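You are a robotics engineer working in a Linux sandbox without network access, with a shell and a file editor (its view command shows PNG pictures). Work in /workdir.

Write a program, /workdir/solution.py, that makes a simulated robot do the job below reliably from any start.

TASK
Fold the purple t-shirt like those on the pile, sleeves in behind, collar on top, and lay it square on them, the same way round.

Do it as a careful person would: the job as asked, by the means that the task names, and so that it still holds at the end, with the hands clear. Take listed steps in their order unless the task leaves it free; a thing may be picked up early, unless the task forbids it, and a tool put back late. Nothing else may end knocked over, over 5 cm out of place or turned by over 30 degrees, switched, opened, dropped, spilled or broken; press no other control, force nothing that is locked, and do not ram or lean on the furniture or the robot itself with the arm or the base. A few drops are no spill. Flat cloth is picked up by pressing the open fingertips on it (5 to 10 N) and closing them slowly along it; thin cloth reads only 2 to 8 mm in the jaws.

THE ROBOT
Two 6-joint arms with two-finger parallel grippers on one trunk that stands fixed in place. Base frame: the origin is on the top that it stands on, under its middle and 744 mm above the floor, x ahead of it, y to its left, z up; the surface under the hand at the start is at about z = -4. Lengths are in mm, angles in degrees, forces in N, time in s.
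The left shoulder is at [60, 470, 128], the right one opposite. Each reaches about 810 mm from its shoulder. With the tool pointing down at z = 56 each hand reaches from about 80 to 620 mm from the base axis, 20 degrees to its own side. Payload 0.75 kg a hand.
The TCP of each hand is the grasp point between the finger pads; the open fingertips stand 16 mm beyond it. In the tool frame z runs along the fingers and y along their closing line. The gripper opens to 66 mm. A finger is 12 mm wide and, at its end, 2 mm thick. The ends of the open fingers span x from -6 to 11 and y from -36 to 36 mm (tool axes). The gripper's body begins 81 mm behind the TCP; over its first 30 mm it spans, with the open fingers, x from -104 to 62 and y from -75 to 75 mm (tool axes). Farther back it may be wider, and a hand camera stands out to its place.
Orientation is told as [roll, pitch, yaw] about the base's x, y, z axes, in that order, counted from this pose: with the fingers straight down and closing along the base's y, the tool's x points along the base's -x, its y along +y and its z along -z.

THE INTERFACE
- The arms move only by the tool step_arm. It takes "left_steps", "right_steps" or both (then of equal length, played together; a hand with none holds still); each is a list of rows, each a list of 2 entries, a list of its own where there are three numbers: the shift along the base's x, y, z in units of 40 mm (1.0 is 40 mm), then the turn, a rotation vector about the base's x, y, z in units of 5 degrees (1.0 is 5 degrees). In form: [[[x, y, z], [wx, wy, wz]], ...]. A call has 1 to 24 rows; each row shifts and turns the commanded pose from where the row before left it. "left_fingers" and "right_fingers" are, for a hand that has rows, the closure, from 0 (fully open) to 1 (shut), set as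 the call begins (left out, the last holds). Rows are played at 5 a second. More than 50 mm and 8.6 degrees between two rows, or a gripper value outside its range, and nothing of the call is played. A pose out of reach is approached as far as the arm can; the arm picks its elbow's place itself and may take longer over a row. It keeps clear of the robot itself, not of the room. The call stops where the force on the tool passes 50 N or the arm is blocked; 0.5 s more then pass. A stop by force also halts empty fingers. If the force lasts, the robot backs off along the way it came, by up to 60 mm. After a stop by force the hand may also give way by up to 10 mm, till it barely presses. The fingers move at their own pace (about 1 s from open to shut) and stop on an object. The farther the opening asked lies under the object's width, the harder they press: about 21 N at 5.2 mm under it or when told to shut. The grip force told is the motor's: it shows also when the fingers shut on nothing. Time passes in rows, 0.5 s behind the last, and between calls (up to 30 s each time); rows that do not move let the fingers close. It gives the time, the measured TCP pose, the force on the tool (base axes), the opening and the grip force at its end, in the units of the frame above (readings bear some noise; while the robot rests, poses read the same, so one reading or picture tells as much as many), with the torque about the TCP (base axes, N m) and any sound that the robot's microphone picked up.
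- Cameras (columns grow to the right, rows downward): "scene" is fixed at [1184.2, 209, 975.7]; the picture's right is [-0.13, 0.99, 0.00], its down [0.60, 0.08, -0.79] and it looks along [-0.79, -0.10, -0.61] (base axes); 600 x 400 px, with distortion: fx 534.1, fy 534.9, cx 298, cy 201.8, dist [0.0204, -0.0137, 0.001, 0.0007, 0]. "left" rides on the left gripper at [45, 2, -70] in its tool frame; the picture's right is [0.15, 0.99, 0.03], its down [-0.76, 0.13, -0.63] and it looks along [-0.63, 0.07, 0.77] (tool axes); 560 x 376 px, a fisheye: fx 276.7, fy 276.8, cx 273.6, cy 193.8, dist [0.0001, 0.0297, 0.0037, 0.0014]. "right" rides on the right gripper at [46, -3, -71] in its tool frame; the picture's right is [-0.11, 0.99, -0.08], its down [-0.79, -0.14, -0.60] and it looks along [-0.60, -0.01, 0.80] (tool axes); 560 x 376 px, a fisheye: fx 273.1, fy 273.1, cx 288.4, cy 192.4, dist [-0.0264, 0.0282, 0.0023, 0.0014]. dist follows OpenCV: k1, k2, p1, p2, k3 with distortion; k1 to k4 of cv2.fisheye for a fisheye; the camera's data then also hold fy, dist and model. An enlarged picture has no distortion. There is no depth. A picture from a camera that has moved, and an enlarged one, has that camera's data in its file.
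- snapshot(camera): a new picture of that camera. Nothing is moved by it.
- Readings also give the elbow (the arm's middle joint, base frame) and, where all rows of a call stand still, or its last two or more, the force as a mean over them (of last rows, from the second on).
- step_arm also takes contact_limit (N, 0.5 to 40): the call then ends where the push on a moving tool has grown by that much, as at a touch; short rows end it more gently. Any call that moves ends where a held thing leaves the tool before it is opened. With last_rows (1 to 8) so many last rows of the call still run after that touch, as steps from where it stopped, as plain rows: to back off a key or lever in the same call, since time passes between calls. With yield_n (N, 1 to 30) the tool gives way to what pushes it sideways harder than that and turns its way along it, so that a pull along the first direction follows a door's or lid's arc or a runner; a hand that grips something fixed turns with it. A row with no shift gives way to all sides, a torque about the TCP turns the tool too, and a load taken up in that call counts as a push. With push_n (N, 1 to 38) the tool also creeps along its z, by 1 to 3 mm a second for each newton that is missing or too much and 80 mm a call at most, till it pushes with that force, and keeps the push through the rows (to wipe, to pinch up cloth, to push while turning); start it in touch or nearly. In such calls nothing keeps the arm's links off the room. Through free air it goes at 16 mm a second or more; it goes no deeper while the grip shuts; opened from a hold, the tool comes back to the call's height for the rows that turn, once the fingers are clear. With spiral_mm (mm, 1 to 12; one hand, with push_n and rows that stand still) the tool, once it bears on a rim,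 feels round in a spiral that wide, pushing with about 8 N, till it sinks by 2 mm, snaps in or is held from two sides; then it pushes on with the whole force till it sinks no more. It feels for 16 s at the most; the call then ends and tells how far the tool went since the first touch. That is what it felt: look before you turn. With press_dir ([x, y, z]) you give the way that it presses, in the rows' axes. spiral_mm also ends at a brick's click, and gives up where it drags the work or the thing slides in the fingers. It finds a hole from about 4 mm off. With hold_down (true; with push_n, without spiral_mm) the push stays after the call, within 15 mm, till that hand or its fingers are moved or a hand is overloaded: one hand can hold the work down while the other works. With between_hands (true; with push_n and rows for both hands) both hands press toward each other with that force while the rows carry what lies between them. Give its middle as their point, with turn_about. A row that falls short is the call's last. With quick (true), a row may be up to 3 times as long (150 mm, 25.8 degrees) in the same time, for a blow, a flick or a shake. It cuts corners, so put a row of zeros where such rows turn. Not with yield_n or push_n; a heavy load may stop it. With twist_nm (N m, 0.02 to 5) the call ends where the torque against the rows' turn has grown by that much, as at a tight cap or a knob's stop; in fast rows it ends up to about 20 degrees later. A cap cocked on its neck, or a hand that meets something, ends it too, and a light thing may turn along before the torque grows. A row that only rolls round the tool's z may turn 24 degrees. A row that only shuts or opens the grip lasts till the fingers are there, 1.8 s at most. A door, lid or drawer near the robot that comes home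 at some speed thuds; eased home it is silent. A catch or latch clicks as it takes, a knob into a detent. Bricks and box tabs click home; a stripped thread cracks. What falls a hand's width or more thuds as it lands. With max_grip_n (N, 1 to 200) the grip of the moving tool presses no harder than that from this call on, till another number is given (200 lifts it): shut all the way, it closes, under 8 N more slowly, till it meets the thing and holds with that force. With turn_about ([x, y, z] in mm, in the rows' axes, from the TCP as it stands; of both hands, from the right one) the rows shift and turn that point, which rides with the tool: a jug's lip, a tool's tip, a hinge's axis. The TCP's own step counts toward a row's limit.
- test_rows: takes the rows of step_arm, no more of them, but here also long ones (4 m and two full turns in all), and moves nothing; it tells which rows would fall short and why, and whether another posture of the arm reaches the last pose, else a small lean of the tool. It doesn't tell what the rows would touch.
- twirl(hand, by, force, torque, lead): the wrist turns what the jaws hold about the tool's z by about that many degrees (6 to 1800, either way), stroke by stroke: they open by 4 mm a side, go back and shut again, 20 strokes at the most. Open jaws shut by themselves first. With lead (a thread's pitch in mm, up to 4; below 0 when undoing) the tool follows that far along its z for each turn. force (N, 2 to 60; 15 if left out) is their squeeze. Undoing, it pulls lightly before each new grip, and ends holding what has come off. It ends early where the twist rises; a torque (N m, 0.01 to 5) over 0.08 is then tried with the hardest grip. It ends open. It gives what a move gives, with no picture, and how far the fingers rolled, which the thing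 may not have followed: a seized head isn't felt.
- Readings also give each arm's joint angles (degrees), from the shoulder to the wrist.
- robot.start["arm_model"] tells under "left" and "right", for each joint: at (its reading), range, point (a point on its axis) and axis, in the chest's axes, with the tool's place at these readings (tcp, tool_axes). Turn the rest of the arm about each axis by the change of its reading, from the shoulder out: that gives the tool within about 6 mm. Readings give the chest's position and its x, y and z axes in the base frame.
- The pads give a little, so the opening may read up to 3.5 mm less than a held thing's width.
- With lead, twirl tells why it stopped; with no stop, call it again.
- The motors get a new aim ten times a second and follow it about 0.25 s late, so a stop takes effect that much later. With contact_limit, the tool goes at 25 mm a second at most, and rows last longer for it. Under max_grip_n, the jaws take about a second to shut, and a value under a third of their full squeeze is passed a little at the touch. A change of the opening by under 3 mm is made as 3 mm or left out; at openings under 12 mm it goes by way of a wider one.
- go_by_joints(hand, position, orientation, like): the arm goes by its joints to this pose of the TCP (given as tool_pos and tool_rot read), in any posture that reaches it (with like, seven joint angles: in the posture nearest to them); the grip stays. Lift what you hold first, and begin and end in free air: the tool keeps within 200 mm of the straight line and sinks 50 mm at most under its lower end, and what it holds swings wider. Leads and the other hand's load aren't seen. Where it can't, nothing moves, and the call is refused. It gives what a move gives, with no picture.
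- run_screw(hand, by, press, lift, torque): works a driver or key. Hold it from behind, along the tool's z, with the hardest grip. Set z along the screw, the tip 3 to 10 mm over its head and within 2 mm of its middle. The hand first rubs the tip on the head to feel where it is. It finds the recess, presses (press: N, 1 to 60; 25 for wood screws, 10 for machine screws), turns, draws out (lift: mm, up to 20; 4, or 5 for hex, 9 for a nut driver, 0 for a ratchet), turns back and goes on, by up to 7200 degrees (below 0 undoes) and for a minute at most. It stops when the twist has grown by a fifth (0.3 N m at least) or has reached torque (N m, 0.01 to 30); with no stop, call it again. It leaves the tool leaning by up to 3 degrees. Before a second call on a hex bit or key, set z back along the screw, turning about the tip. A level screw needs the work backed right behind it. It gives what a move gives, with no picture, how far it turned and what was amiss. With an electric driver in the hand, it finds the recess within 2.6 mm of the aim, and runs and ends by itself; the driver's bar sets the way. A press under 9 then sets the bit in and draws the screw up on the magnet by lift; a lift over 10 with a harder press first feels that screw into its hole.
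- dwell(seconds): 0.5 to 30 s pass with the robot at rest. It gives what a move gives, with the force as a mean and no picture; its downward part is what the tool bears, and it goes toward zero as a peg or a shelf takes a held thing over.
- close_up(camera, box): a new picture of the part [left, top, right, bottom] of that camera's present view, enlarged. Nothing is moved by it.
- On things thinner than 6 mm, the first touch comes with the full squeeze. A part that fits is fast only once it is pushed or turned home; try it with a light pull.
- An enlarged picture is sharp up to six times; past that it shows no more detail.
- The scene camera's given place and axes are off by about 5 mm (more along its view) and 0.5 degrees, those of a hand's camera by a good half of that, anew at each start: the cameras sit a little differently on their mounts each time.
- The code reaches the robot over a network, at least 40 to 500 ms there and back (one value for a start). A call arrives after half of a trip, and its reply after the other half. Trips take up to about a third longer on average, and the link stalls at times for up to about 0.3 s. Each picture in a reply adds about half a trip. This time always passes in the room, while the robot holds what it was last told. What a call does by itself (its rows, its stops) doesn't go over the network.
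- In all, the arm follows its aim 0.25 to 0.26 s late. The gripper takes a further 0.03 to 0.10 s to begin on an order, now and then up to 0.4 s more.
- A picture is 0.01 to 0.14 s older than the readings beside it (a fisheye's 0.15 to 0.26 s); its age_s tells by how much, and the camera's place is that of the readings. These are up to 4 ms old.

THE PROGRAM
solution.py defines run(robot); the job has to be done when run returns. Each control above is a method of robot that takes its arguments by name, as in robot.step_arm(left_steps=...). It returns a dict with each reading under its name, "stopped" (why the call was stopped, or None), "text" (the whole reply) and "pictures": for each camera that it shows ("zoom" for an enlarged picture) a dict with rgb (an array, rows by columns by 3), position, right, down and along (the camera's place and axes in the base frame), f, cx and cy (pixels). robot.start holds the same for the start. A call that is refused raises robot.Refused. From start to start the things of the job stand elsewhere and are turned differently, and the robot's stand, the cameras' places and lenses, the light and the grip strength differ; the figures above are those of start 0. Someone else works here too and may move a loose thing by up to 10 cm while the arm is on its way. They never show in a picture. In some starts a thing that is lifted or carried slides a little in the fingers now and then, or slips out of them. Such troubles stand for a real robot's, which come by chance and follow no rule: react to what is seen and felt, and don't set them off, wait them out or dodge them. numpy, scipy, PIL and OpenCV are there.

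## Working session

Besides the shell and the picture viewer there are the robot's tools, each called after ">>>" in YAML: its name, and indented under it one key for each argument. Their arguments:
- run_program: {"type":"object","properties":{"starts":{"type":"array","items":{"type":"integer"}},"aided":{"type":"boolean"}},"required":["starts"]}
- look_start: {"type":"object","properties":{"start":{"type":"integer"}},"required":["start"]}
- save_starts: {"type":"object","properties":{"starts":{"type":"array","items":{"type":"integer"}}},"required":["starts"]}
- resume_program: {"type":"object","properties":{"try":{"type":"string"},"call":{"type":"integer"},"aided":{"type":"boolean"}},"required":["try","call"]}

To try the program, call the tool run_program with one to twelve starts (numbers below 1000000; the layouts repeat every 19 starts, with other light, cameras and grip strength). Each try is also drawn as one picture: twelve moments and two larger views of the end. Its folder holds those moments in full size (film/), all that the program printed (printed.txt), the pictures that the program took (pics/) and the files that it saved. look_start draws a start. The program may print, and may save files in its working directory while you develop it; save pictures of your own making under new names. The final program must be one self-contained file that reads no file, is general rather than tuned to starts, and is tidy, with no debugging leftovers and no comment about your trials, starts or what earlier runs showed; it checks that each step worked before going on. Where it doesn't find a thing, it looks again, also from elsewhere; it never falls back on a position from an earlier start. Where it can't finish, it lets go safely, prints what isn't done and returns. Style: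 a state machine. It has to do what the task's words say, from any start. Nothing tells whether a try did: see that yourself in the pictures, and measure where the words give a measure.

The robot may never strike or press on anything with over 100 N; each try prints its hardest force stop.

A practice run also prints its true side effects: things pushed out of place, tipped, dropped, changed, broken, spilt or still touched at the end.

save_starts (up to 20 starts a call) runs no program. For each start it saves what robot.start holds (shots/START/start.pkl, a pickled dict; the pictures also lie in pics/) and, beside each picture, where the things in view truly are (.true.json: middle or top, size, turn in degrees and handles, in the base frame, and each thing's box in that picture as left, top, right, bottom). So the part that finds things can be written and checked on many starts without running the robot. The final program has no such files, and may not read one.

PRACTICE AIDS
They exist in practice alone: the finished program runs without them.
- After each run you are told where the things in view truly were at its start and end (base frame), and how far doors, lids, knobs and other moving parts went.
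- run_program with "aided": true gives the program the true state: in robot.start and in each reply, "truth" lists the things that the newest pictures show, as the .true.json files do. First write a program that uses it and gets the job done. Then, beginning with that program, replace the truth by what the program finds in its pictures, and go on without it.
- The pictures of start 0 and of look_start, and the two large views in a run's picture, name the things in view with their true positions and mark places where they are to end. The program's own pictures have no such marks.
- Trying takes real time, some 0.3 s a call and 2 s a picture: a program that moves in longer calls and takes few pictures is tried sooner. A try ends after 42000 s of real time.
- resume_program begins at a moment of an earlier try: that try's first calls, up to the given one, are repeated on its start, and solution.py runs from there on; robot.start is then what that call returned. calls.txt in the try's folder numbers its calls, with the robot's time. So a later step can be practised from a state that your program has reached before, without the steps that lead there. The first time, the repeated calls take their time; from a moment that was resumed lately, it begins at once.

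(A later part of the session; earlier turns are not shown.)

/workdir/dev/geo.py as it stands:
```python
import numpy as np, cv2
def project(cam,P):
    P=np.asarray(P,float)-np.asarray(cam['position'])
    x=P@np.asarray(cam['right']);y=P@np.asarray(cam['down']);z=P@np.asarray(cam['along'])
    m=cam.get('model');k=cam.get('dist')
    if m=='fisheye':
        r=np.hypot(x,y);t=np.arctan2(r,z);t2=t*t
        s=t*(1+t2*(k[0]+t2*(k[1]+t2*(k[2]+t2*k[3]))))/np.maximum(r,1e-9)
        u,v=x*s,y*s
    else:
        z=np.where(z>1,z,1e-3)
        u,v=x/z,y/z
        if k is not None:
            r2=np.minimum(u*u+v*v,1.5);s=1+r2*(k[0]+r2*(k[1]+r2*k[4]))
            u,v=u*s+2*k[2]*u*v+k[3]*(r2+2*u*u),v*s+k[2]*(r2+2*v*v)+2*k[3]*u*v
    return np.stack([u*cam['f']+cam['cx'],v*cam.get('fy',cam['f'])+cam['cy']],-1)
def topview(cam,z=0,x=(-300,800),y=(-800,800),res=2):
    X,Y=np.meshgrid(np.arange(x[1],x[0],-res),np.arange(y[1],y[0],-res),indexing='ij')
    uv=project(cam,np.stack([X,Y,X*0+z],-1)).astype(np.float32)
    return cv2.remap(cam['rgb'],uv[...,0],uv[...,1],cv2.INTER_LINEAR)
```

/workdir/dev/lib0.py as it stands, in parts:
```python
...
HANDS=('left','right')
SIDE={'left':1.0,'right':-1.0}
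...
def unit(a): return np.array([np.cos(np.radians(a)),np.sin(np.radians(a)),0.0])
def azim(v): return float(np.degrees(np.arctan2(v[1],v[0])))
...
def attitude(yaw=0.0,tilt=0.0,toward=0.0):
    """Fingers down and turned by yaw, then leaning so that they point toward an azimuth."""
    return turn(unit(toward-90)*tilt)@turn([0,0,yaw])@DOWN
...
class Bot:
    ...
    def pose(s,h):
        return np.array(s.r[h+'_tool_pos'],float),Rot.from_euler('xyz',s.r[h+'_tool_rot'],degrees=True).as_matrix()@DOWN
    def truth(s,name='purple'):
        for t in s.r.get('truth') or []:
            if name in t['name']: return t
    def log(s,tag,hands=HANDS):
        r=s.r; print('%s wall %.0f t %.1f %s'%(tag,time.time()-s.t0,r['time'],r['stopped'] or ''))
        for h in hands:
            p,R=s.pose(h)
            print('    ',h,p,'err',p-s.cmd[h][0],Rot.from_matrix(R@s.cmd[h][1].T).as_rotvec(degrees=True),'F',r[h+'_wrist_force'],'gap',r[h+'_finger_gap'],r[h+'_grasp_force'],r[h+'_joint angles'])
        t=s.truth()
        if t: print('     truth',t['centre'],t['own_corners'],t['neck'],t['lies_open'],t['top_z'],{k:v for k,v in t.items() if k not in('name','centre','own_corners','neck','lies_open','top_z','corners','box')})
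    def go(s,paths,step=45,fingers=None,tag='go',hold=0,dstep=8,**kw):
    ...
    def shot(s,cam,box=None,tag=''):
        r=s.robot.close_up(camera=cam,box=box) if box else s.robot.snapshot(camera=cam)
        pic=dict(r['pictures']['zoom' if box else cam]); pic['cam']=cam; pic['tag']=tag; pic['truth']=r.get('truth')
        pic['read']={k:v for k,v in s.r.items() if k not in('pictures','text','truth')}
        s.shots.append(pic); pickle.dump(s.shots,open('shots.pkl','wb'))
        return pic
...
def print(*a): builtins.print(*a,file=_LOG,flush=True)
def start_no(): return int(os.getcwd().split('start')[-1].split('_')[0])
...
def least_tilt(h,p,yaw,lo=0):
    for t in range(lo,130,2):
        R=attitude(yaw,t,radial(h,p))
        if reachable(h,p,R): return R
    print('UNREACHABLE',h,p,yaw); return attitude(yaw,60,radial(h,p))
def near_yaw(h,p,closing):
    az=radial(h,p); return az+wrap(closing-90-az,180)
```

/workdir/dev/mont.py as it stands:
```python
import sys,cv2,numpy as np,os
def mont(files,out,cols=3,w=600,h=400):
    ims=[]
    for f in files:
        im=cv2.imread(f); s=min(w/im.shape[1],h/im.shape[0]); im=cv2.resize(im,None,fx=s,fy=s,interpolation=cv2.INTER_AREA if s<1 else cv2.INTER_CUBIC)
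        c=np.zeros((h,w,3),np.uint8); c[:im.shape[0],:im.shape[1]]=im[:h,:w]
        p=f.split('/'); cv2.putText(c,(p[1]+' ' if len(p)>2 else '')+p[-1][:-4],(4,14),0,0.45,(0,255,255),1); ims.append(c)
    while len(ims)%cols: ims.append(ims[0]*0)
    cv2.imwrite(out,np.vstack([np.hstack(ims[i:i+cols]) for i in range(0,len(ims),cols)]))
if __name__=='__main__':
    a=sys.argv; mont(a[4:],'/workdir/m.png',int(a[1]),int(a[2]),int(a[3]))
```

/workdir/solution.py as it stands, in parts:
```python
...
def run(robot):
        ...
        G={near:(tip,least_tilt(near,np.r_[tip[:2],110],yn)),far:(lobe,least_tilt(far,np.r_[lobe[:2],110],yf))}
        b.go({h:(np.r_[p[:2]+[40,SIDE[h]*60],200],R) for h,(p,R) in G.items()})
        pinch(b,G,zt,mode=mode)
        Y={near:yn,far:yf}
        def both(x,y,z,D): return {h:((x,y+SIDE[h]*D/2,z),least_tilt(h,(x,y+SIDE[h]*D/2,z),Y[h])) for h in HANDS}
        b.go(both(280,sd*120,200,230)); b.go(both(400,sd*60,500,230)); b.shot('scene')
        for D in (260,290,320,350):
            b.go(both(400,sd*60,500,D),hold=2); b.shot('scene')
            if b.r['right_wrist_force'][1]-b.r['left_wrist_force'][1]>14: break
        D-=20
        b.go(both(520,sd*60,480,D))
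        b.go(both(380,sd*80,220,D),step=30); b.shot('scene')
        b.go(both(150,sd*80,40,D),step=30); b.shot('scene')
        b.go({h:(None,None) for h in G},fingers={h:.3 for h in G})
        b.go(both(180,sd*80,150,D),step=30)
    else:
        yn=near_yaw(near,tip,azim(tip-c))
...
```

View /workdir/m.png

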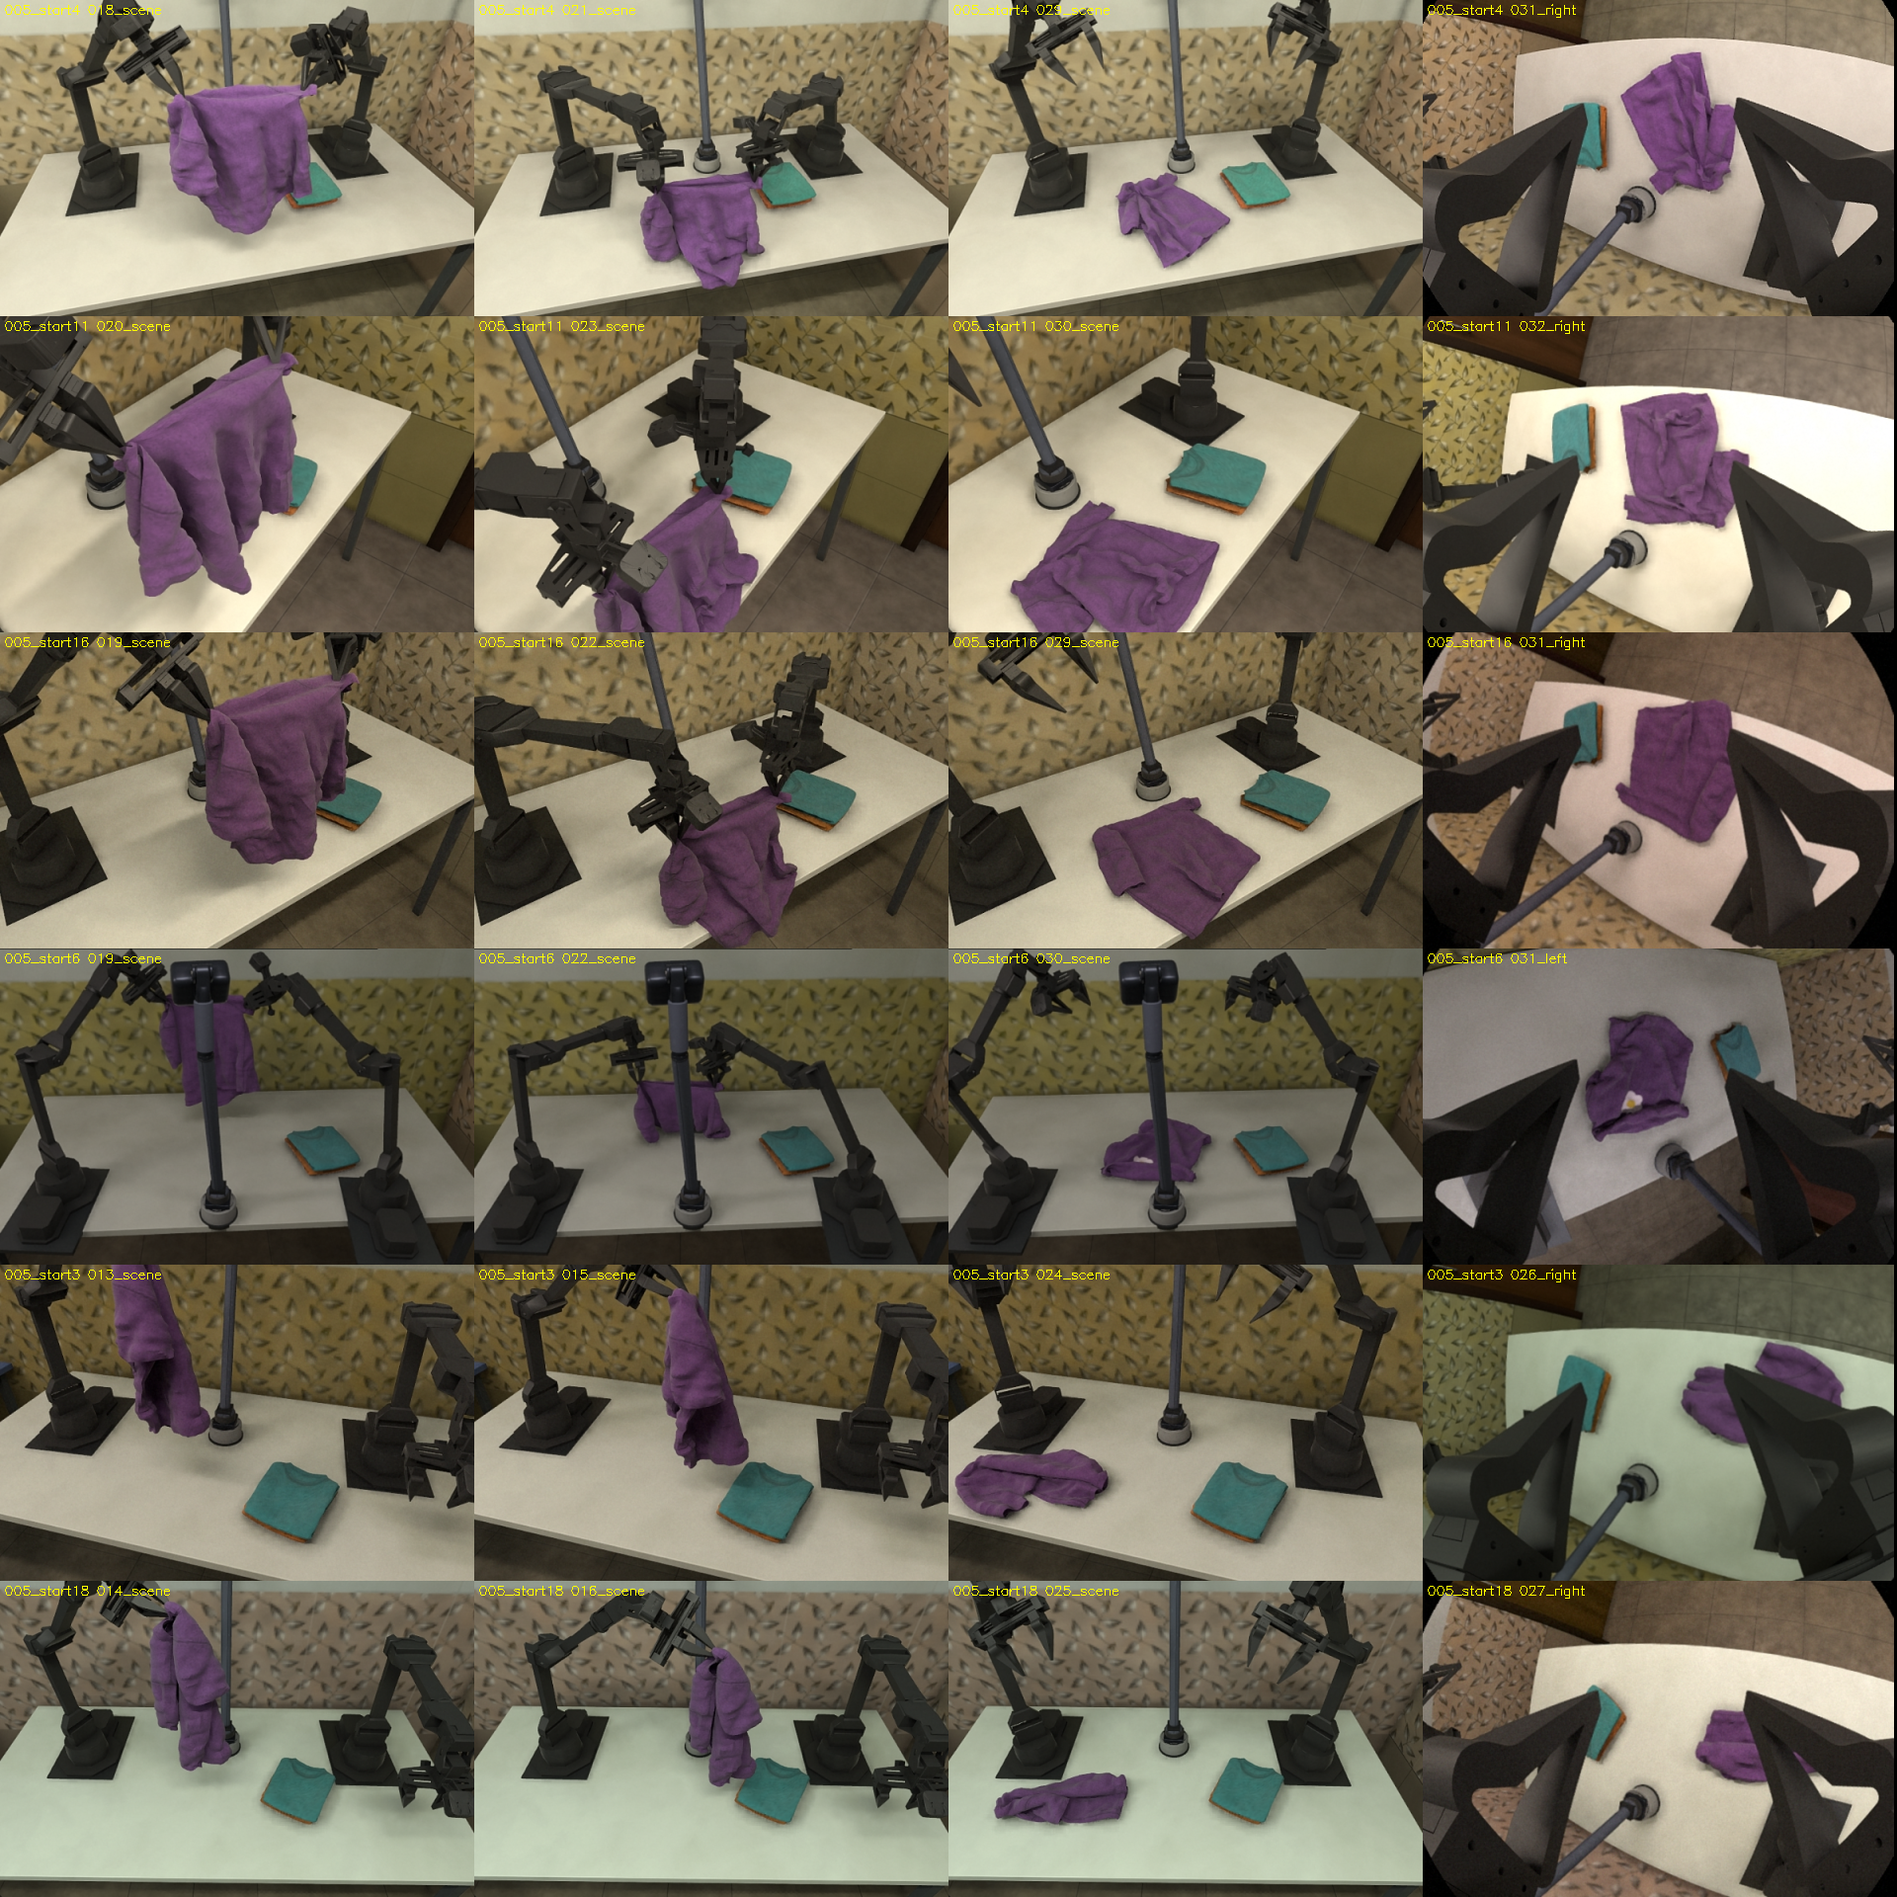

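```bash
cd /workdir && python3 - <<'E'
import glob,re
for f in sorted(glob.glob('runs/005*/log.txt')):
    out=[];pt=0
    for l in open(f):
        m=re.match(r'(\w+) wall (\d+) t ([\d.]+) ?(.*)',l)
        if m: tag=m[1];dt=float(m[3])-pt;pt=float(m[3]); 
        if m and (tag=='shut' or out): out.append('|%s %.1f%s'%(tag[0],dt,' STOP' if m[4] else ''))
        g=re.match(r'\s+(left|right).*gap ([\d.]+) ([\d.-]+)',l)
        if g and out: out.append('%s%s/%.0f'%(g[1][0],g[2],float(g[3])))
    print(f[9:16],' '.join(out)[:230])
E
python3 dev/mont.py 4 480 320 $(for s in 0 16 11 7; do ls runs/005_start$s/pics/*_{left,right}.png | grep -v 000_ | sort | head -2; done)
```

```text
start0/ |s 3.4 r3.4/21 |p 1.7 l43.3/0 |s 6.8 l8.0/6 |g 2.6 l7.6/6 r3.4/21 |g 2.5 l7.1/4 r3.1/20 |g 1.8 l7.3/5 r3.1/21 |g 1.9 l7.3/4 r3.1/21 |g 1.8 l7.1/5 r3.1/21 |g 3.4 STOP l0.0/17 r2.9/21 |g 3.4 l0.0/16 r2.9/22 |g 6.2 r46.6/0 l46.3/0 |g
start11 |s 2.3 r3.4/32 l6.4/18 |g 2.5 l6.2/18 r3.2/32 |g 2.3 l5.1/32 r3.1/32 |g 1.6 l5.1/32 r3.1/32 |g 1.6 l5.1/32 r3.1/32 |g 1.7 l5.1/32 r3.2/32 |g 1.6 l5.0/32 r3.1/32 |g 2.8 l5.0/32 r3.7/32 |g 3.0 l5.0/32 r4.2/31 |g 1.8 r45.9/0 l46.3/0 
start14 |s 6.9 r5.5/6 |g 2.4 r4.6/4 |g 2.7 r4.6/4 |g 1.9 r4.6/4 |g 3.8 r4.6/4 |g 2.9 r4.6/4 |g 1.5 r45.8/0 |g 1.5 r45.8/0 |g 6.6 l66.1/0 r65.8/0
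start15 |s 2.3 r3.8/33 |g 2.1 r3.6/33 |g 2.6 r3.4/33 |g 1.5 r3.4/33 |g 3.5 r3.0/33 |g 2.7 r3.0/33 |g 1.4 r46.1/0 |g 1.4 r46.3/0 |g 6.4 l66.0/0 r66.0/0
start16 |s 5.7 r3.5/33 l6.2/13 |g 2.8 l4.9/32 r3.2/34 |g 2.5 l4.6/33 r3.2/33 |g 1.8 l4.6/33 r3.2/33 |g 1.9 l4.6/33 r3.2/33 |g 1.8 l4.3/33 r3.2/33 |g 2.7 l4.3/33 r3.5/33 |g 3.3 l4.3/33 r3.5/33 |g 2.0 r45.9/0 l46.7/0 |g 1.6 l46.7/0 r45.9/0 
start17 |s 1.9 r5.4/24 |g 2.4 r4.5/20 |g 2.7 r3.8/32 |g 1.8 r3.8/32 |g 3.8 r3.5/33 |g 2.9 r3.5/33 |g 1.5 r46.4/0 |g 1.5 r46.4/0 |g 6.4 l65.9/0 r65.6/0
start18 |s 5.7 r7.0/14 |g 2.4 r5.1/8 |g 2.7 r5.1/7 |g 1.8 r5.1/7 |g 3.8 r4.7/6 |g 2.9 r4.7/6 |g 1.3 r45.6/0 |g 1.5 r45.6/0 |g 6.7 l65.9/0 r65.5/0
start21 |s 3.5 r4.0/29 |g 2.9 r4.0/30 |g 3.0 r3.8/29 |g 2.3 r3.8/29 |g 4.3 r3.8/29 |g 3.1 r3.8/29 |g 1.5 r46.0/0 |g 1.8 r46.0/0 |g 7.1 l66.0/0 r66.0/0
start3/ |s 1.9 r5.0/13 |g 2.4 r4.0/21 |g 2.7 r3.7/21 |g 1.9 r3.7/21 |g 3.6 r3.4/21 |g 2.8 r3.4/21 |g 1.4 r45.9/0 |g 1.5 r45.9/0 |g 6.3 l66.0/0 r65.7/0
start4/ |s 5.6 r4.6/20 l6.8/15 |g 1.8 l6.5/15 r3.8/33 |g 2.1 l6.1/13 r3.4/33 |g 1.3 l6.1/14 r3.4/33 |g 1.3 l6.1/14 r3.8/33 |g 1.3 l6.1/13 r3.4/34 |g 2.6 l6.1/13 r3.8/33 |g 2.8 l4.9/33 r3.8/33 |g 1.5 r46.0/0 l46.4/0 |g 1.4 l46.4/0 r46.0/0 
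start6/ |s 3.2 l3.2/26 |p 1.7 r42.9/0 |s 2.8 r6.1/17 |g 1.9 l2.9/26 r5.8/16 |g 2.3 l2.9/26 r5.8/16 |g 1.4 l2.9/26 r5.8/16 |g 1.4 l2.9/26 r5.8/16 |g 1.4 l2.9/26 r5.8/16 |g 2.6 l2.9/26 r5.8/16 |g 2.8 l2.9/26 r5.8/16 |g 2.0 l46.1/0 r45.8/0 |
start7/ |s 5.6 l8.6/18 r4.7/5 |g 2.2 l3.1/7 r3.9/4 |g 2.2 l3.1/6 r3.9/4 |g 1.5 l3.1/6 r3.9/4 |g 1.4 l3.5/7 r3.9/3 |g 1.8 STOP l3.1/6 r0.0/16 |g 1.4 l3.1/6 r0.0/16 |g 1.6 l3.1/6 r0.0/17 |g 2.7 l3.1/7 r0.0/16 |g 2.8 l3.1/6 r0.0/16 |g 1.6 l4
```

View /workdir/m.png

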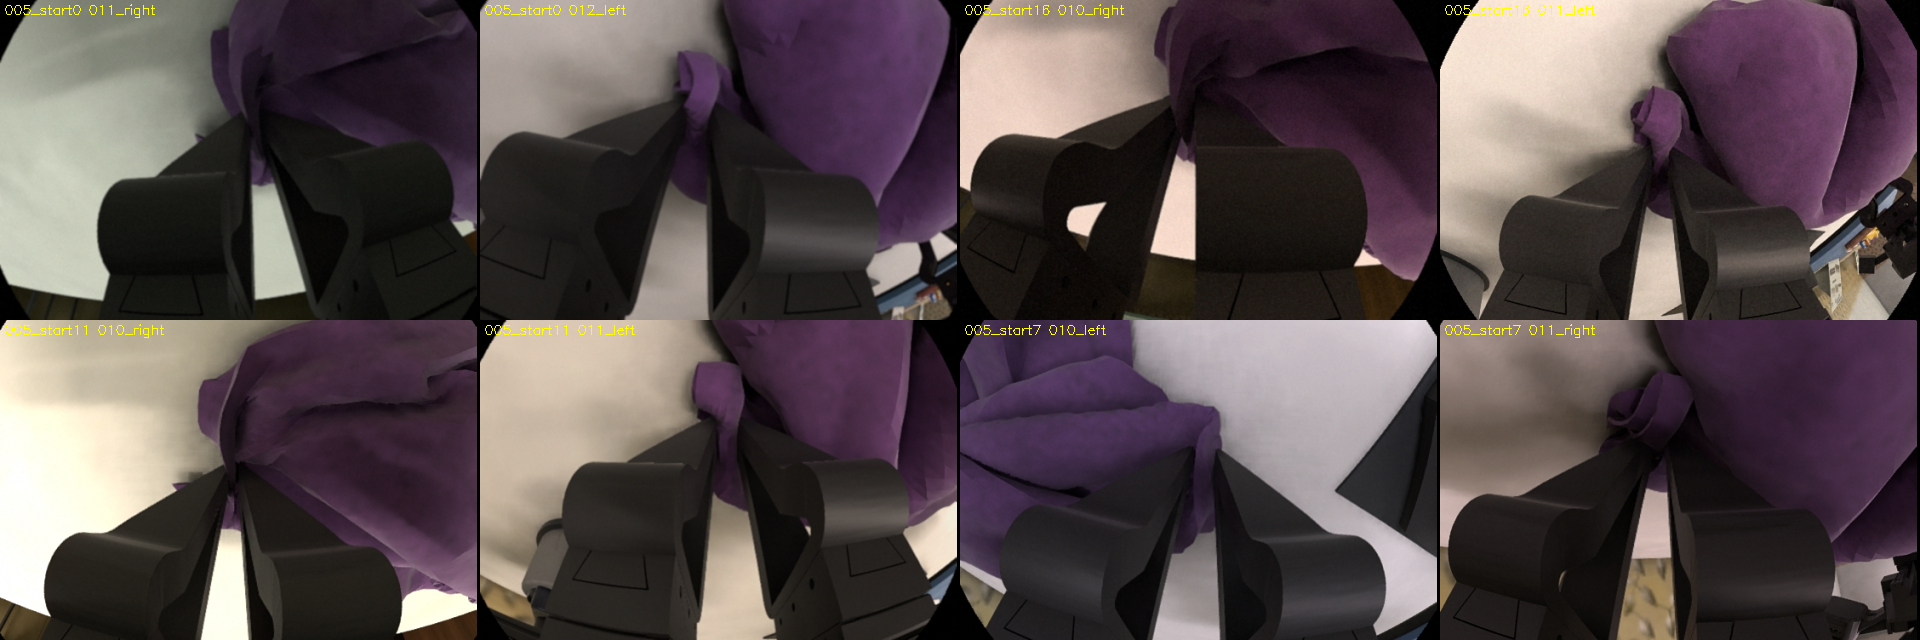

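```bash
cd /workdir && cat > dev/lib1.py <<'E'
def pinch(b,G,zt,opening=0.35,mode='A',hover=100):
    b.go({h:[(np.r_[p[:2],zt+hover],R),(np.r_[p[:2],zt+40],R),(np.r_[p[:2],zt+15],R)] for h,(p,R) in G.items()},step=[45,40,9],fingers={h:opening for h in G},tag='near')
    for k in range(4):
        need={h:np.clip((9-b.r[h+'_wrist_force'][2])/2,-4,4) for h in G}
        if max(need.values())<1.0: break
        b.go({h:(b.cmd[h][0]-[0,0,need[h]+.5],None) for h in G},tag='press')
    still={h:(None,None) for h in G}
    if mode=='A': b.go(still,fingers={h:1 for h in G},tag='shut')
    if mode=='B': b.go(still,fingers={h:.94 for h in G},tag='shut'); b.go(still,fingers={h:1 for h in G},tag='shut')
    if mode=='C': b.go(still,fingers={h:1 for h in G},tag='shut',max_grip_n=40)
    if mode=='D': b.go({h:(b.cmd[h][0]+[0,0,1],None) for h in G},step=.2,fingers={h:1 for h in G},tag='shut')
    b.go({h:(b.cmd[h][0]+[0,0,40],None) for h in G},step=15,fingers={h:1 for h in G},tag='lift')
    if min(b.r[h+'_grasp_force'] for h in G)<15: b.go(still,fingers={h:1 for h in G},tag='reshut')
def survey(b,sd):
    V={h:((300,SIDE[h]*200+sd*40,500),attitude(-SIDE[h]*205,45,-SIDE[h]*45)) for h in HANDS}
    b.go({h:[((300,SIDE[h]*230+sd*40,300),attitude(-SIDE[h]*100)),V[h]] for h in HANDS},fingers={h:0 for h in HANDS},quick=True,step=100,dstep=24)
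    for c in('scene','left','right'): b.shot(c,tag='survey')
    b.go({h:((300,SIDE[h]*230+sd*40,300),attitude(-SIDE[h]*90)) for h in HANDS},quick=True,step=100,dstep=24)
E
cat > dev/e3.py <<'E'
def run(robot):
    b=Bot(robot); n=start_no(); idx=STARTS.index(n); mode='ABCD'[idx%4]; var=idx//4
    t=b.truth(); c=np.array(t['centre']); u=np.array(t['neck'])-c; u[2]=0; u/=np.linalg.norm(u); v=np.array([-u[1],u[0],0]); zt=t['neck'][2]-1
    near,far=('right','left') if c[1]<0 else ('left','right'); sd=SIDE[near]
    Y={}
    def both(x,y,z,D): return {h:((x,y+SIDE[h]*D/2,z),least_tilt(h,(x,y+SIDE[h]*D/2,z),Y[h])) for h in HANDS}
    def path(*L): return {h:[both(*l)[h] for l in L] for h in HANDS}
    def grab(P,dirs):
        for h in P: Y[h]=near_yaw(h,P[h],dirs[h])
        G={h:(P[h],least_tilt(h,np.r_[P[h][:2],110],Y[h])) for h in P}
        pinch(b,G,zt,mode=mode)
    def stretch(D):
        while D<480:
            b.go(both(380,sd*50,500,D),tag='stretch')
            if b.r['right_wrist_force'][1]-b.r['left_wrist_force'][1]>10: break
            D+=20
        b.shot('scene')
        return b.pose('left')[0][1]-b.pose('right')[0][1]-8
    tip=c+u*112+v*32; lobe=c-u*72-v*72
    b.go({h:((300,SIDE[h]*230+sd*40,300),attitude(-SIDE[h]*60)) for h in HANDS})
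    grab({near:tip,far:lobe},{near:azim(tip-c),far:azim(lobe-c)})
    b.go(path((280,sd*120,200,230),(380,sd*50,500,240)))
    D=stretch(260)
    b.go(path((560,sd*50,430,D),(380,sd*70,260,D),(130,sd*70,40,D)),step=[45,35,35])
    b.go({h:(None,None) for h in HANDS},fingers={h:.3 for h in HANDS})
    b.go(both(160,sd*70,150,D))
    survey(b,sd)
    t=b.truth(); A,B=[np.array(p) for p in sorted(t['own_corners'][:2],key=lambda p:-p[1])]; c=np.array(t['centre'])
    P={h:p+unit(azim(c-p))*18 for h,p in zip(HANDS,(A,B))}
    grab(P,{h:azim(c-P[h]) for h in HANDS})
    D=min(np.linalg.norm(A-B)-20,240)
    b.go(path((380,sd*60,200,D),(380,sd*50,500,230)))
    D=stretch(250)
    if var==0:
        b.go(path((580,sd*50,420,D),(400,sd*70,270,D),(110,sd*70,35,D)),step=[45,30,30])
    if var==1:
        b.go(both(200,sd*60,450,D),hold=2)
        b.go(path((490,sd*60,400,D),(330,sd*60,160,D)),step=150,dstep=25,quick=True,tag='fling'); b.shot('scene')
        b.go(path((110,sd*70,35,D)),step=30)
    if var==2:
        b.go(both(170,sd*60,450,D),hold=2)
        b.go(path((540,sd*60,330,D),(250,sd*60,90,D)),step=140,dstep=25,quick=True,tag='fling'); b.shot('scene')
        b.go(path((110,sd*70,35,D)),step=30)
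    b.go({h:(None,None) for h in HANDS},fingers={h:.3 for h in HANDS})
    b.go(both(130,sd*70,150,D+20))
    survey(b,sd)
STARTS=[0,4,6,18,9,19,20,23,25,37,13,7]
E
cat dev/lib0.py dev/lib1.py dev/e3.py > solution.py
cat > dev/grips.py <<'E'
import glob,re,sys
for f in sorted(glob.glob(f'runs/{sys.argv[1]}*/log.txt')):
    out=[];pt=0
    for l in open(f):
        m=re.match(r'(\w+) wall (\d+) t ([\d.]+) ?(.*)',l)
        if m: tag=m[1];dt=float(m[3])-pt;pt=float(m[3]); on=tag in('shut','lift','reshut','fling') or m[4]
        if m and on: out.append('|%s %.1f%s'%(tag[0],dt,' STOP' if m[4] else ''))
        if m and tag=='press': out.append('p')
        g=re.match(r'\s+(left|right).*gap ([\d.]+) ([\d.-]+)',l)
        if g and on: out.append('%s%s/%.0f'%(g[1][0],g[2],float(g[3])))
    print(f[9:16],' '.join(out)[:330])
E
```

```text
(no output)
```

>>> run_program:
  starts: [0,4,6,18,9,19,20,23,25,37,13,7]
  aided: true

```text
start 0: the program ran to its end; ended at 65 s after 34 calls; force stops 0; side effects: none; picture: runs/006_start0/film.png
truly, at the start (base frame, mm): purple t-shirt middle [264.0, -166.0, 21.0], its own corners (two of the hem, then the upper outer ends) [[248.0, -156.0, -3.0], [271.0, -219.0, -3.0], [286.0, -258.0, 1.0], [213.0, -81.0, -4.0]], the middle of its top edge [243.0, -279.0, -3.0], 24% lying open; folded t-shirt middle [264.0, 314.0, 27.0], turned 81.0 degrees; folded t-shirt middle [255.0, 316.0, 6.0], turned 78.0 degrees
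truly, at the end (base frame, mm): purple t-shirt middle [293.0, -80.0, 2.0], its own corners (two of the hem, then the upper outer ends) [[112.0, 52.0, 23.0], [75.0, -186.0, 12.0], [331.0, -183.0, -3.0], [411.0, 132.0, 5.0]], the middle of its top edge [492.0, -101.0, -3.0], 77% lying open; folded t-shirt middle [264.0, 314.0, 27.0], turned 81.0 degrees; folded t-shirt middle [255.0, 316.0, 6.0], turned 78.0 degrees

start 4: the program ran to its end; ended at 61 s after 38 calls; force stops 0; side effects: none; picture: runs/006_start4/film.png
truly, at the start (base frame, mm): purple t-shirt middle [282.0, -137.0, 21.0], its own corners (two of the hem, then the upper outer ends) [[267.0, -125.0, -4.0], [283.0, -190.0, -4.0], [293.0, -231.0, 0.0], [239.0, -47.0, -4.0]], the middle of its top edge [249.0, -247.0, -4.0], 24% lying open; folded t-shirt middle [183.0, 228.0, 26.0], turned 95.0 degrees; folded t-shirt middle [171.0, 220.0, 5.0], turned 93.0 degrees
truly, at the end (base frame, mm): purple t-shirt middle [303.0, -84.0, 1.0], its own corners (two of the hem, then the upper outer ends) [[96.0, 54.0, 1.0], [85.0, -181.0, 12.0], [394.0, -247.0, 14.0], [429.0, 130.0, 5.0]], the middle of its top edge [498.0, -108.0, 0.0], 84% lying open; folded t-shirt middle [183.0, 228.0, 26.0], turned 95.0 degrees; folded t-shirt middle [171.0, 220.0, 5.0], turned 93.0 degrees

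start 6: the program ran to its end; ended at 63 s after 35 calls; force stops 0; side effects: none; picture: runs/006_start6/film.png
truly, at the start (base frame, mm): purple t-shirt middle [210.0, 207.0, 23.0], its own corners (two of the hem, then the upper outer ends) [[228.0, 201.0, -2.0], [192.0, 257.0, -2.0], [169.0, 292.0, 2.0], [279.0, 136.0, -2.0]], the middle of its top edge [206.0, 322.0, -2.0], 24% lying open; folded t-shirt middle [288.0, -322.0, 28.0], turned -68.0 degrees; folded t-shirt middle [296.0, -309.0, 7.0], turned -71.0 degrees
truly, at the end (base frame, mm): purple t-shirt middle [300.0, 85.0, 4.0], its own corners (two of the hem, then the upper outer ends) [[108.0, -62.0, 16.0], [78.0, 185.0, 11.0], [412.0, 263.0, -2.0], [406.0, -49.0, 26.0]], the middle of its top edge [501.0, 96.0, -1.0], 80% lying open; folded t-shirt middle [288.0, -322.0, 28.0], turned -68.0 degrees; folded t-shirt middle [296.0, -309.0, 7.0], turned -71.0 degrees

start 18: the program ran to its end; ended at 68 s after 36 calls; force stops 0; side effects: none; picture: runs/006_start18/film.png
truly, at the start (base frame, mm): purple t-shirt middle [223.0, -172.0, 21.0], its own corners (two of the hem, then the upper outer ends) [[205.0, -166.0, -3.0], [242.0, -222.0, -3.0], [266.0, -257.0, 1.0], [153.0, -103.0, -4.0]], the middle of its top edge [230.0, -287.0, -3.0], 24% lying open; folded t-shirt middle [200.0, 238.0, 27.0], turned 64.0 degrees; folded t-shirt middle [191.0, 234.0, 5.0], turned 61.0 degrees
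truly, at the end (base frame, mm): purple t-shirt middle [277.0, -58.0, 4.0], its own corners (two of the hem, then the upper outer ends) [[142.0, 59.0, 6.0], [120.0, -199.0, 29.0], [392.0, -280.0, -1.0], [350.0, 159.0, 8.0]], the middle of its top edge [459.0, -44.0, 14.0], 76% lying open; folded t-shirt middle [200.0, 238.0, 27.0], turned 64.0 degrees; folded t-shirt middle [191.0, 234.0, 5.0], turned 61.0 degrees

start 9: the program ran to its end; ended at 56 s after 36 calls; force stops 0; side effects: none; picture: runs/006_start9/film.png
truly, at the start (base frame, mm): purple t-shirt middle [216.0, -266.0, 16.0], its own corners (two of the hem, then the upper outer ends) [[198.0, -259.0, -9.0], [231.0, -317.0, -8.0], [252.0, -354.0, -4.0], [151.0, -191.0, -9.0]], the middle of its top edge [214.0, -381.0, -8.0], 24% lying open; folded t-shirt middle [168.0, 229.0, 21.0], turned 113.0 degrees; folded t-shirt middle [160.0, 217.0, 0.0], turned 110.0 degrees
truly, at the end (base frame, mm): purple t-shirt middle [259.0, -67.0, -1.0], its own corners (two of the hem, then the upper outer ends) [[113.0, 65.0, 18.0], [126.0, -207.0, 8.0], [404.0, -191.0, -9.0], [280.0, 11.0, -3.0]], the middle of its top edge [247.0, -64.0, -8.0], 54% lying open; folded t-shirt middle [168.0, 229.0, 21.0], turned 113.0 degrees; folded t-shirt middle [160.0, 217.0, 0.0], turned 110.0 degrees

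start 19: the program ran to its end; ended at 71 s after 40 calls; force stops 0; side effects: none; picture: runs/006_start19/film.png
truly, at the start (base frame, mm): purple t-shirt middle [264.0, -166.0, 21.0], its own corners (two of the hem, then the upper outer ends) [[248.0, -156.0, -3.0], [271.0, -219.0, -3.0], [286.0, -259.0, 1.0], [213.0, -81.0, -4.0]], the middle of its top edge [243.0, -279.0, -3.0], 24% lying open; folded t-shirt middle [265.0, 314.0, 27.0], turned 81.0 degrees; folded t-shirt middle [255.0, 316.0, 6.0], turned 78.0 degrees
truly, at the end (base frame, mm): purple t-shirt middle [281.0, -72.0, 6.0], its own corners (two of the hem, then the upper outer ends) [[116.0, 52.0, 19.0], [117.0, -173.0, 9.0], [400.0, -251.0, 2.0], [359.0, 17.0, 0.0]], the middle of its top edge [314.0, -57.0, -3.0], 59% lying open; folded t-shirt middle [265.0, 314.0, 27.0], turned 81.0 degrees; folded t-shirt middle [255.0, 316.0, 6.0], turned 78.0 degrees

start 20: the program ran to its end; ended at 74 s after 35 calls; force stops 0; side effects: none; picture: runs/006_start20/film.png
truly, at the start (base frame, mm): purple t-shirt middle [240.0, 282.0, 19.0], its own corners (two of the hem, then the upper outer ends) [[258.0, 274.0, -6.0], [227.0, 334.0, -6.0], [208.0, 371.0, -2.0], [301.0, 204.0, -6.0]], the middle of its top edge [247.0, 397.0, -6.0], 24% lying open; folded t-shirt middle [141.0, -242.0, 24.0], turned -113.0 degrees; folded t-shirt middle [150.0, -242.0, 3.0], turned -116.0 degrees
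truly, at the end (base frame, mm): purple t-shirt middle [256.0, 26.0, 4.0], its own corners (two of the hem, then the upper outer ends) [[118.0, -37.0, 3.0], [121.0, 174.0, 5.0], [349.0, 143.0, -6.0], [336.0, -26.0, -6.0]], the middle of its top edge [438.0, 22.0, 1.0], 55% lying open; folded t-shirt middle [141.0, -242.0, 24.0], turned -113.0 degrees; folded t-shirt middle [150.0, -242.0, 3.0], turned -116.0 degrees

start 23: the program ran to its end; ended at 62 s after 38 calls; force stops 0; side effects: none; picture: runs/006_start23/film.png
truly, at the start (base frame, mm): purple t-shirt middle [282.0, -137.0, 21.0], its own corners (two of the hem, then the upper outer ends) [[267.0, -125.0, -4.0], [283.0, -190.0, -4.0], [293.0, -231.0, 0.0], [239.0, -47.0, -4.0]], the middle of its top edge [249.0, -247.0, -4.0], 24% lying open; folded t-shirt middle [183.0, 228.0, 26.0], turned 95.0 degrees; folded t-shirt middle [171.0, 220.0, 5.0], turned 93.0 degrees
truly, at the end (base frame, mm): purple t-shirt middle [286.0, -66.0, 3.0], its own corners (two of the hem, then the upper outer ends) [[115.0, 61.0, 27.0], [117.0, -176.0, 18.0], [402.0, -241.0, 20.0], [409.0, 120.0, -2.0]], the middle of its top edge [334.0, -61.0, -3.0], 68% lying open; folded t-shirt middle [183.0, 228.0, 26.0], turned 95.0 degrees; folded t-shirt middle [171.0, 220.0, 5.0], turned 93.0 degrees

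start 25: the program ran to its end; ended at 66 s after 36 calls; force stops 0; side effects: none; picture: runs/006_start25/film.png
truly, at the start (base frame, mm): purple t-shirt middle [210.0, 207.0, 23.0], its own corners (two of the hem, then the upper outer ends) [[228.0, 201.0, -2.0], [192.0, 257.0, -2.0], [169.0, 292.0, 2.0], [279.0, 136.0, -2.0]], the middle of its top edge [206.0, 322.0, -2.0], 24% lying open; folded t-shirt middle [288.0, -322.0, 28.0], turned -68.0 degrees; folded t-shirt middle [296.0, -309.0, 7.0], turned -71.0 degrees
truly, at the end (base frame, mm): purple t-shirt middle [292.0, 79.0, 5.0], its own corners (two of the hem, then the upper outer ends) [[115.0, -61.0, 19.0], [124.0, 200.0, 33.0], [414.0, 296.0, 6.0], [411.0, -141.0, 14.0]], the middle of its top edge [361.0, 65.0, -1.0], 72% lying open; folded t-shirt middle [288.0, -322.0, 28.0], turned -68.0 degrees; folded t-shirt middle [296.0, -309.0, 7.0], turned -71.0 degrees

start 37: the program ran to its end; ended at 67 s after 39 calls; force stops 0; side effects: none; picture: runs/006_start37/film.png
truly, at the start (base frame, mm): purple t-shirt middle [223.0, -172.0, 21.0], its own corners (two of the hem, then the upper outer ends) [[205.0, -166.0, -3.0], [242.0, -222.0, -3.0], [266.0, -257.0, 1.0], [153.0, -103.0, -4.0]], the middle of its top edge [230.0, -287.0, -3.0], 24% lying open; folded t-shirt middle [200.0, 238.0, 27.0], turned 64.0 degrees; folded t-shirt middle [191.0, 234.0, 5.0], turned 61.0 degrees
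truly, at the end (base frame, mm): purple t-shirt middle [295.0, -75.0, 0.0], its own corners (two of the hem, then the upper outer ends) [[117.0, 43.0, 7.0], [112.0, -179.0, 1.0], [419.0, -253.0, 2.0], [406.0, 139.0, 6.0]], the middle of its top edge [489.0, -93.0, -3.0], 80% lying open; folded t-shirt middle [200.0, 238.0, 27.0], turned 64.0 degrees; folded t-shirt middle [191.0, 234.0, 5.0], turned 61.0 degrees

start 13: the program ran to its end; ended at 66 s after 36 calls; force stops 0; side effects: none; picture: runs/006_start13/film.png
truly, at the start (base frame, mm): purple t-shirt middle [260.0, -225.0, 25.0], its own corners (two of the hem, then the upper outer ends) [[242.0, -225.0, 1.0], [292.0, -268.0, 1.0], [325.0, -295.0, 5.0], [174.0, -177.0, 1.0]], the middle of its top edge [299.0, -334.0, 1.0], 24% lying open; folded t-shirt middle [210.0, 253.0, 31.0], turned 87.0 degrees; folded t-shirt middle [200.0, 255.0, 10.0], turned 84.0 degrees
truly, at the end (base frame, mm): purple t-shirt middle [303.0, -57.0, 4.0], its own corners (two of the hem, then the upper outer ends) [[121.0, 57.0, 11.0], [136.0, -193.0, 11.0], [429.0, -261.0, 8.0], [429.0, 89.0, 7.0]], the middle of its top edge [485.0, -55.0, -28.0], 78% lying open; folded t-shirt middle [210.0, 253.0, 31.0], turned 87.0 degrees; folded t-shirt middle [200.0, 255.0, 10.0], turned 84.0 degrees

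start 7: the program ran to its end; ended at 74 s after 42 calls; force stops 0; side effects: none; picture: runs/006_start7/film.png
truly, at the start (base frame, mm): purple t-shirt middle [225.0, 194.0, 24.0], its own corners (two of the hem, then the upper outer ends) [[244.0, 190.0, 0.0], [202.0, 243.0, 0.0], [176.0, 275.0, 4.0], [300.0, 130.0, 0.0]], the middle of its top edge [210.0, 308.0, 0.0], 24% lying open; folded t-shirt middle [309.0, -325.0, 30.0], turned -56.0 degrees; folded t-shirt middle [315.0, -320.0, 9.0], turned -59.0 degrees
truly, at the end (base frame, mm): purple t-shirt middle [272.0, 57.0, 9.0], its own corners (two of the hem, then the upper outer ends) [[107.0, -49.0, 18.0], [81.0, 187.0, 26.0], [381.0, 251.0, 0.0], [349.0, -83.0, 36.0]], the middle of its top edge [458.0, 25.0, 14.0], 74% lying open; folded t-shirt middle [309.0, -325.0, 30.0], turned -56.0 degrees; folded t-shirt middle [315.0, -320.0, 9.0], turned -59.0 degrees
```

```bash
cd /workdir; python3 dev/grips.py 006; cat > dev/v2.py <<'E'
import sys;sys.path.insert(0,'dev')
from geo import *;import pickle,glob
def fuse(S,res=2,x=(-50,650),y=(-450,450)):
    ims=[topview(s,0,x=x,y=y,res=res).astype(np.float32) for s in S]
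    out=ims[0]*0;done=np.zeros(out.shape[:2],bool)
    def pur(im): return (im[...,0]>1.25*im[...,1]+3)&(im[...,2]>1.2*im[...,1]+3)
    for im in sorted(ims[1:],key=lambda im:-pur(im).sum())+ims[:1]:
        ok=(im.max(2)>95)|pur(im)|(im[...,1]>1.4*im[...,0]+5); ok=cv2.erode(cv2.morphologyEx(ok.astype(np.uint8),cv2.MORPH_CLOSE,np.ones((7,7))),np.ones((7,7)))>0
        out[ok&~done]=im[ok&~done]; done|=ok
    return out.astype(np.uint8)[...,::-1].copy()
if __name__=='__main__':
  ims=[]
  for st in sys.argv[3:]:
    S=[s for s in pickle.load(open(f'runs/{sys.argv[1]}_start{st}/shots.pkl','rb')) if s['tag']=='survey']
    G=[S[i:i+3] for i in range(0,len(S),3)]
    for k in eval(sys.argv[2]):
        im=fuse(G[k]) if k<len(G) else ims[0]*0; cv2.putText(im,f'{st}:{k}',(4,20),0,.7,(0,255,255),2); ims.append(im)
  while len(ims)%4: ims.append(ims[0]*0)
  cv2.imwrite('m.png',np.vstack([np.hstack(ims[r:r+4]) for r in range(0,len(ims),4)]))
E
python3 dev/v2.py 006 [1] 0 4 6 18 9 19 20 23 25 37 13 7
```

```text
start0/ p |s 5.9 r4.2/7 l7.1/11 |l 1.4 r3.9/7 l6.9/11 |r 0.9 r3.9/6 l6.9/10 p |s 2.4 l2.5/21 r4.1/21 |l 1.3 l2.5/21 r3.9/21
start13 |s 5.6 r3.2/9 l4.8/31 |l 1.2 r2.4/7 l4.8/31 |r 0.9 r2.4/6 l4.8/30 p p |s 5.6 l4.4/3 r3.6/31 |l 1.7 l3.2/31 r3.6/31 |f 2.0 l3.2/31 r3.6/31
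start18 p |s 6.6 r4.3/33 l6.6/11 |l 1.2 r4.3/33 l6.6/11 |r 0.9 r4.3/33 l6.6/11 p p p |s 6.5 l2.7/34 r4.3/7 |l 1.3 l2.7/33 r3.9/6 |r 1.0 l2.7/33 r3.9/6
start19 p |s 2.6 r5.8/8 l6.5/25 |s 1.3 r3.4/33 l6.5/25 |l 1.5 r3.4/33 l6.1/24 p |s 2.2 STOP l4.4/3 r4.8/1 |s 1.3 l2.7/34 r2.7/33 |l 1.5 l2.7/33 r2.7/33 |f 2.0 l2.7/33 r2.7/32
start20 |s 6.0 l5.3/7 r4.2/33 |l 1.5 l4.9/5 r4.2/33 |r 1.1 l4.9/4 r4.2/33 |s 2.4 l3.8/33 r4.2/33 |l 1.6 l3.8/33 r4.2/33 |f 2.1 l3.4/33 r4.2/34
start23 p |s 6.4 r5.5/6 l6.9/13 |l 1.1 r5.2/6 l6.6/12 |r 0.8 r5.2/6 l6.6/12 p p |s 6.4 l3.1/9 r4.2/5 |l 1.2 l2.8/7 r4.1/4 |r 0.7 l2.8/8 r4.1/4 |f 1.6 l2.8/8 r3.9/3
start25 p |s 5.8 l6.7/8 r6.3/10 |l 1.9 l4.3/26 r6.1/9 |r 0.9 l4.3/26 r6.1/10 p |s 5.7 l4.3/8 r2.9/26 |l 1.3 l4.1/7 r2.9/26 |r 0.9 l4.1/7 r2.9/26 |f 2.2 l4.0/6 r2.9/26
start37 p |s 2.7 r5.7/6 l6.3/11 |s 1.2 r4.5/23 l5.5/23 |l 1.4 r4.3/24 l5.5/23 p p |s 2.4 STOP l4.3/3 r4.5/3 |s 5.8 l4.5/2 r4.5/3 |l 1.4 l4.2/3 r4.5/3 |r 0.9 l4.2/2 r4.5/4 |f 2.2 l4.2/2 r4.5/4
start4/ p p p |s 1.9 r4.2/24 l6.1/23 |s 0.8 r4.2/24 l6.1/23 |l 1.1 r4.2/23 l6.1/22 p p |s 2.2 STOP l3.4/1 r4.9/3 |s 5.5 l2.3/33 r4.9/4 |l 1.2 l2.3/32 r3.4/34
start6/ p |s 5.6 l6.1/5 r6.1/20 |l 1.2 l5.1/3 r5.8/20 |r 0.8 l5.1/3 r5.8/20 p |s 5.6 l3.2/26 r4.8/6 |l 1.2 l3.2/26 r4.5/5 |r 0.8 l3.2/26 r4.5/5
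start7/ p p p |s 6.5 l6.6/3 r6.6/8 |l 1.7 l3.5/21 r6.2/7 |r 0.9 l3.5/21 r6.2/8 p p p p |s 6.5 l3.1/21 r5.5/5 |l 1.2 l2.7/21 r4.7/3 |r 0.8 l2.7/21 r4.7/3 |f 2.0 l2.7/21 r4.3/2
start9/ p |s 2.0 r4.5/16 l4.5/26 |l 1.2 r3.5/26 l4.2/26 p |s 5.5 l3.8/4 r2.9/25 |l 1.2 l3.8/4 r2.6/26 |r 0.8 l3.8/3 r2.6/26 |f 1.5 l3.5/4 r2.6/26
```

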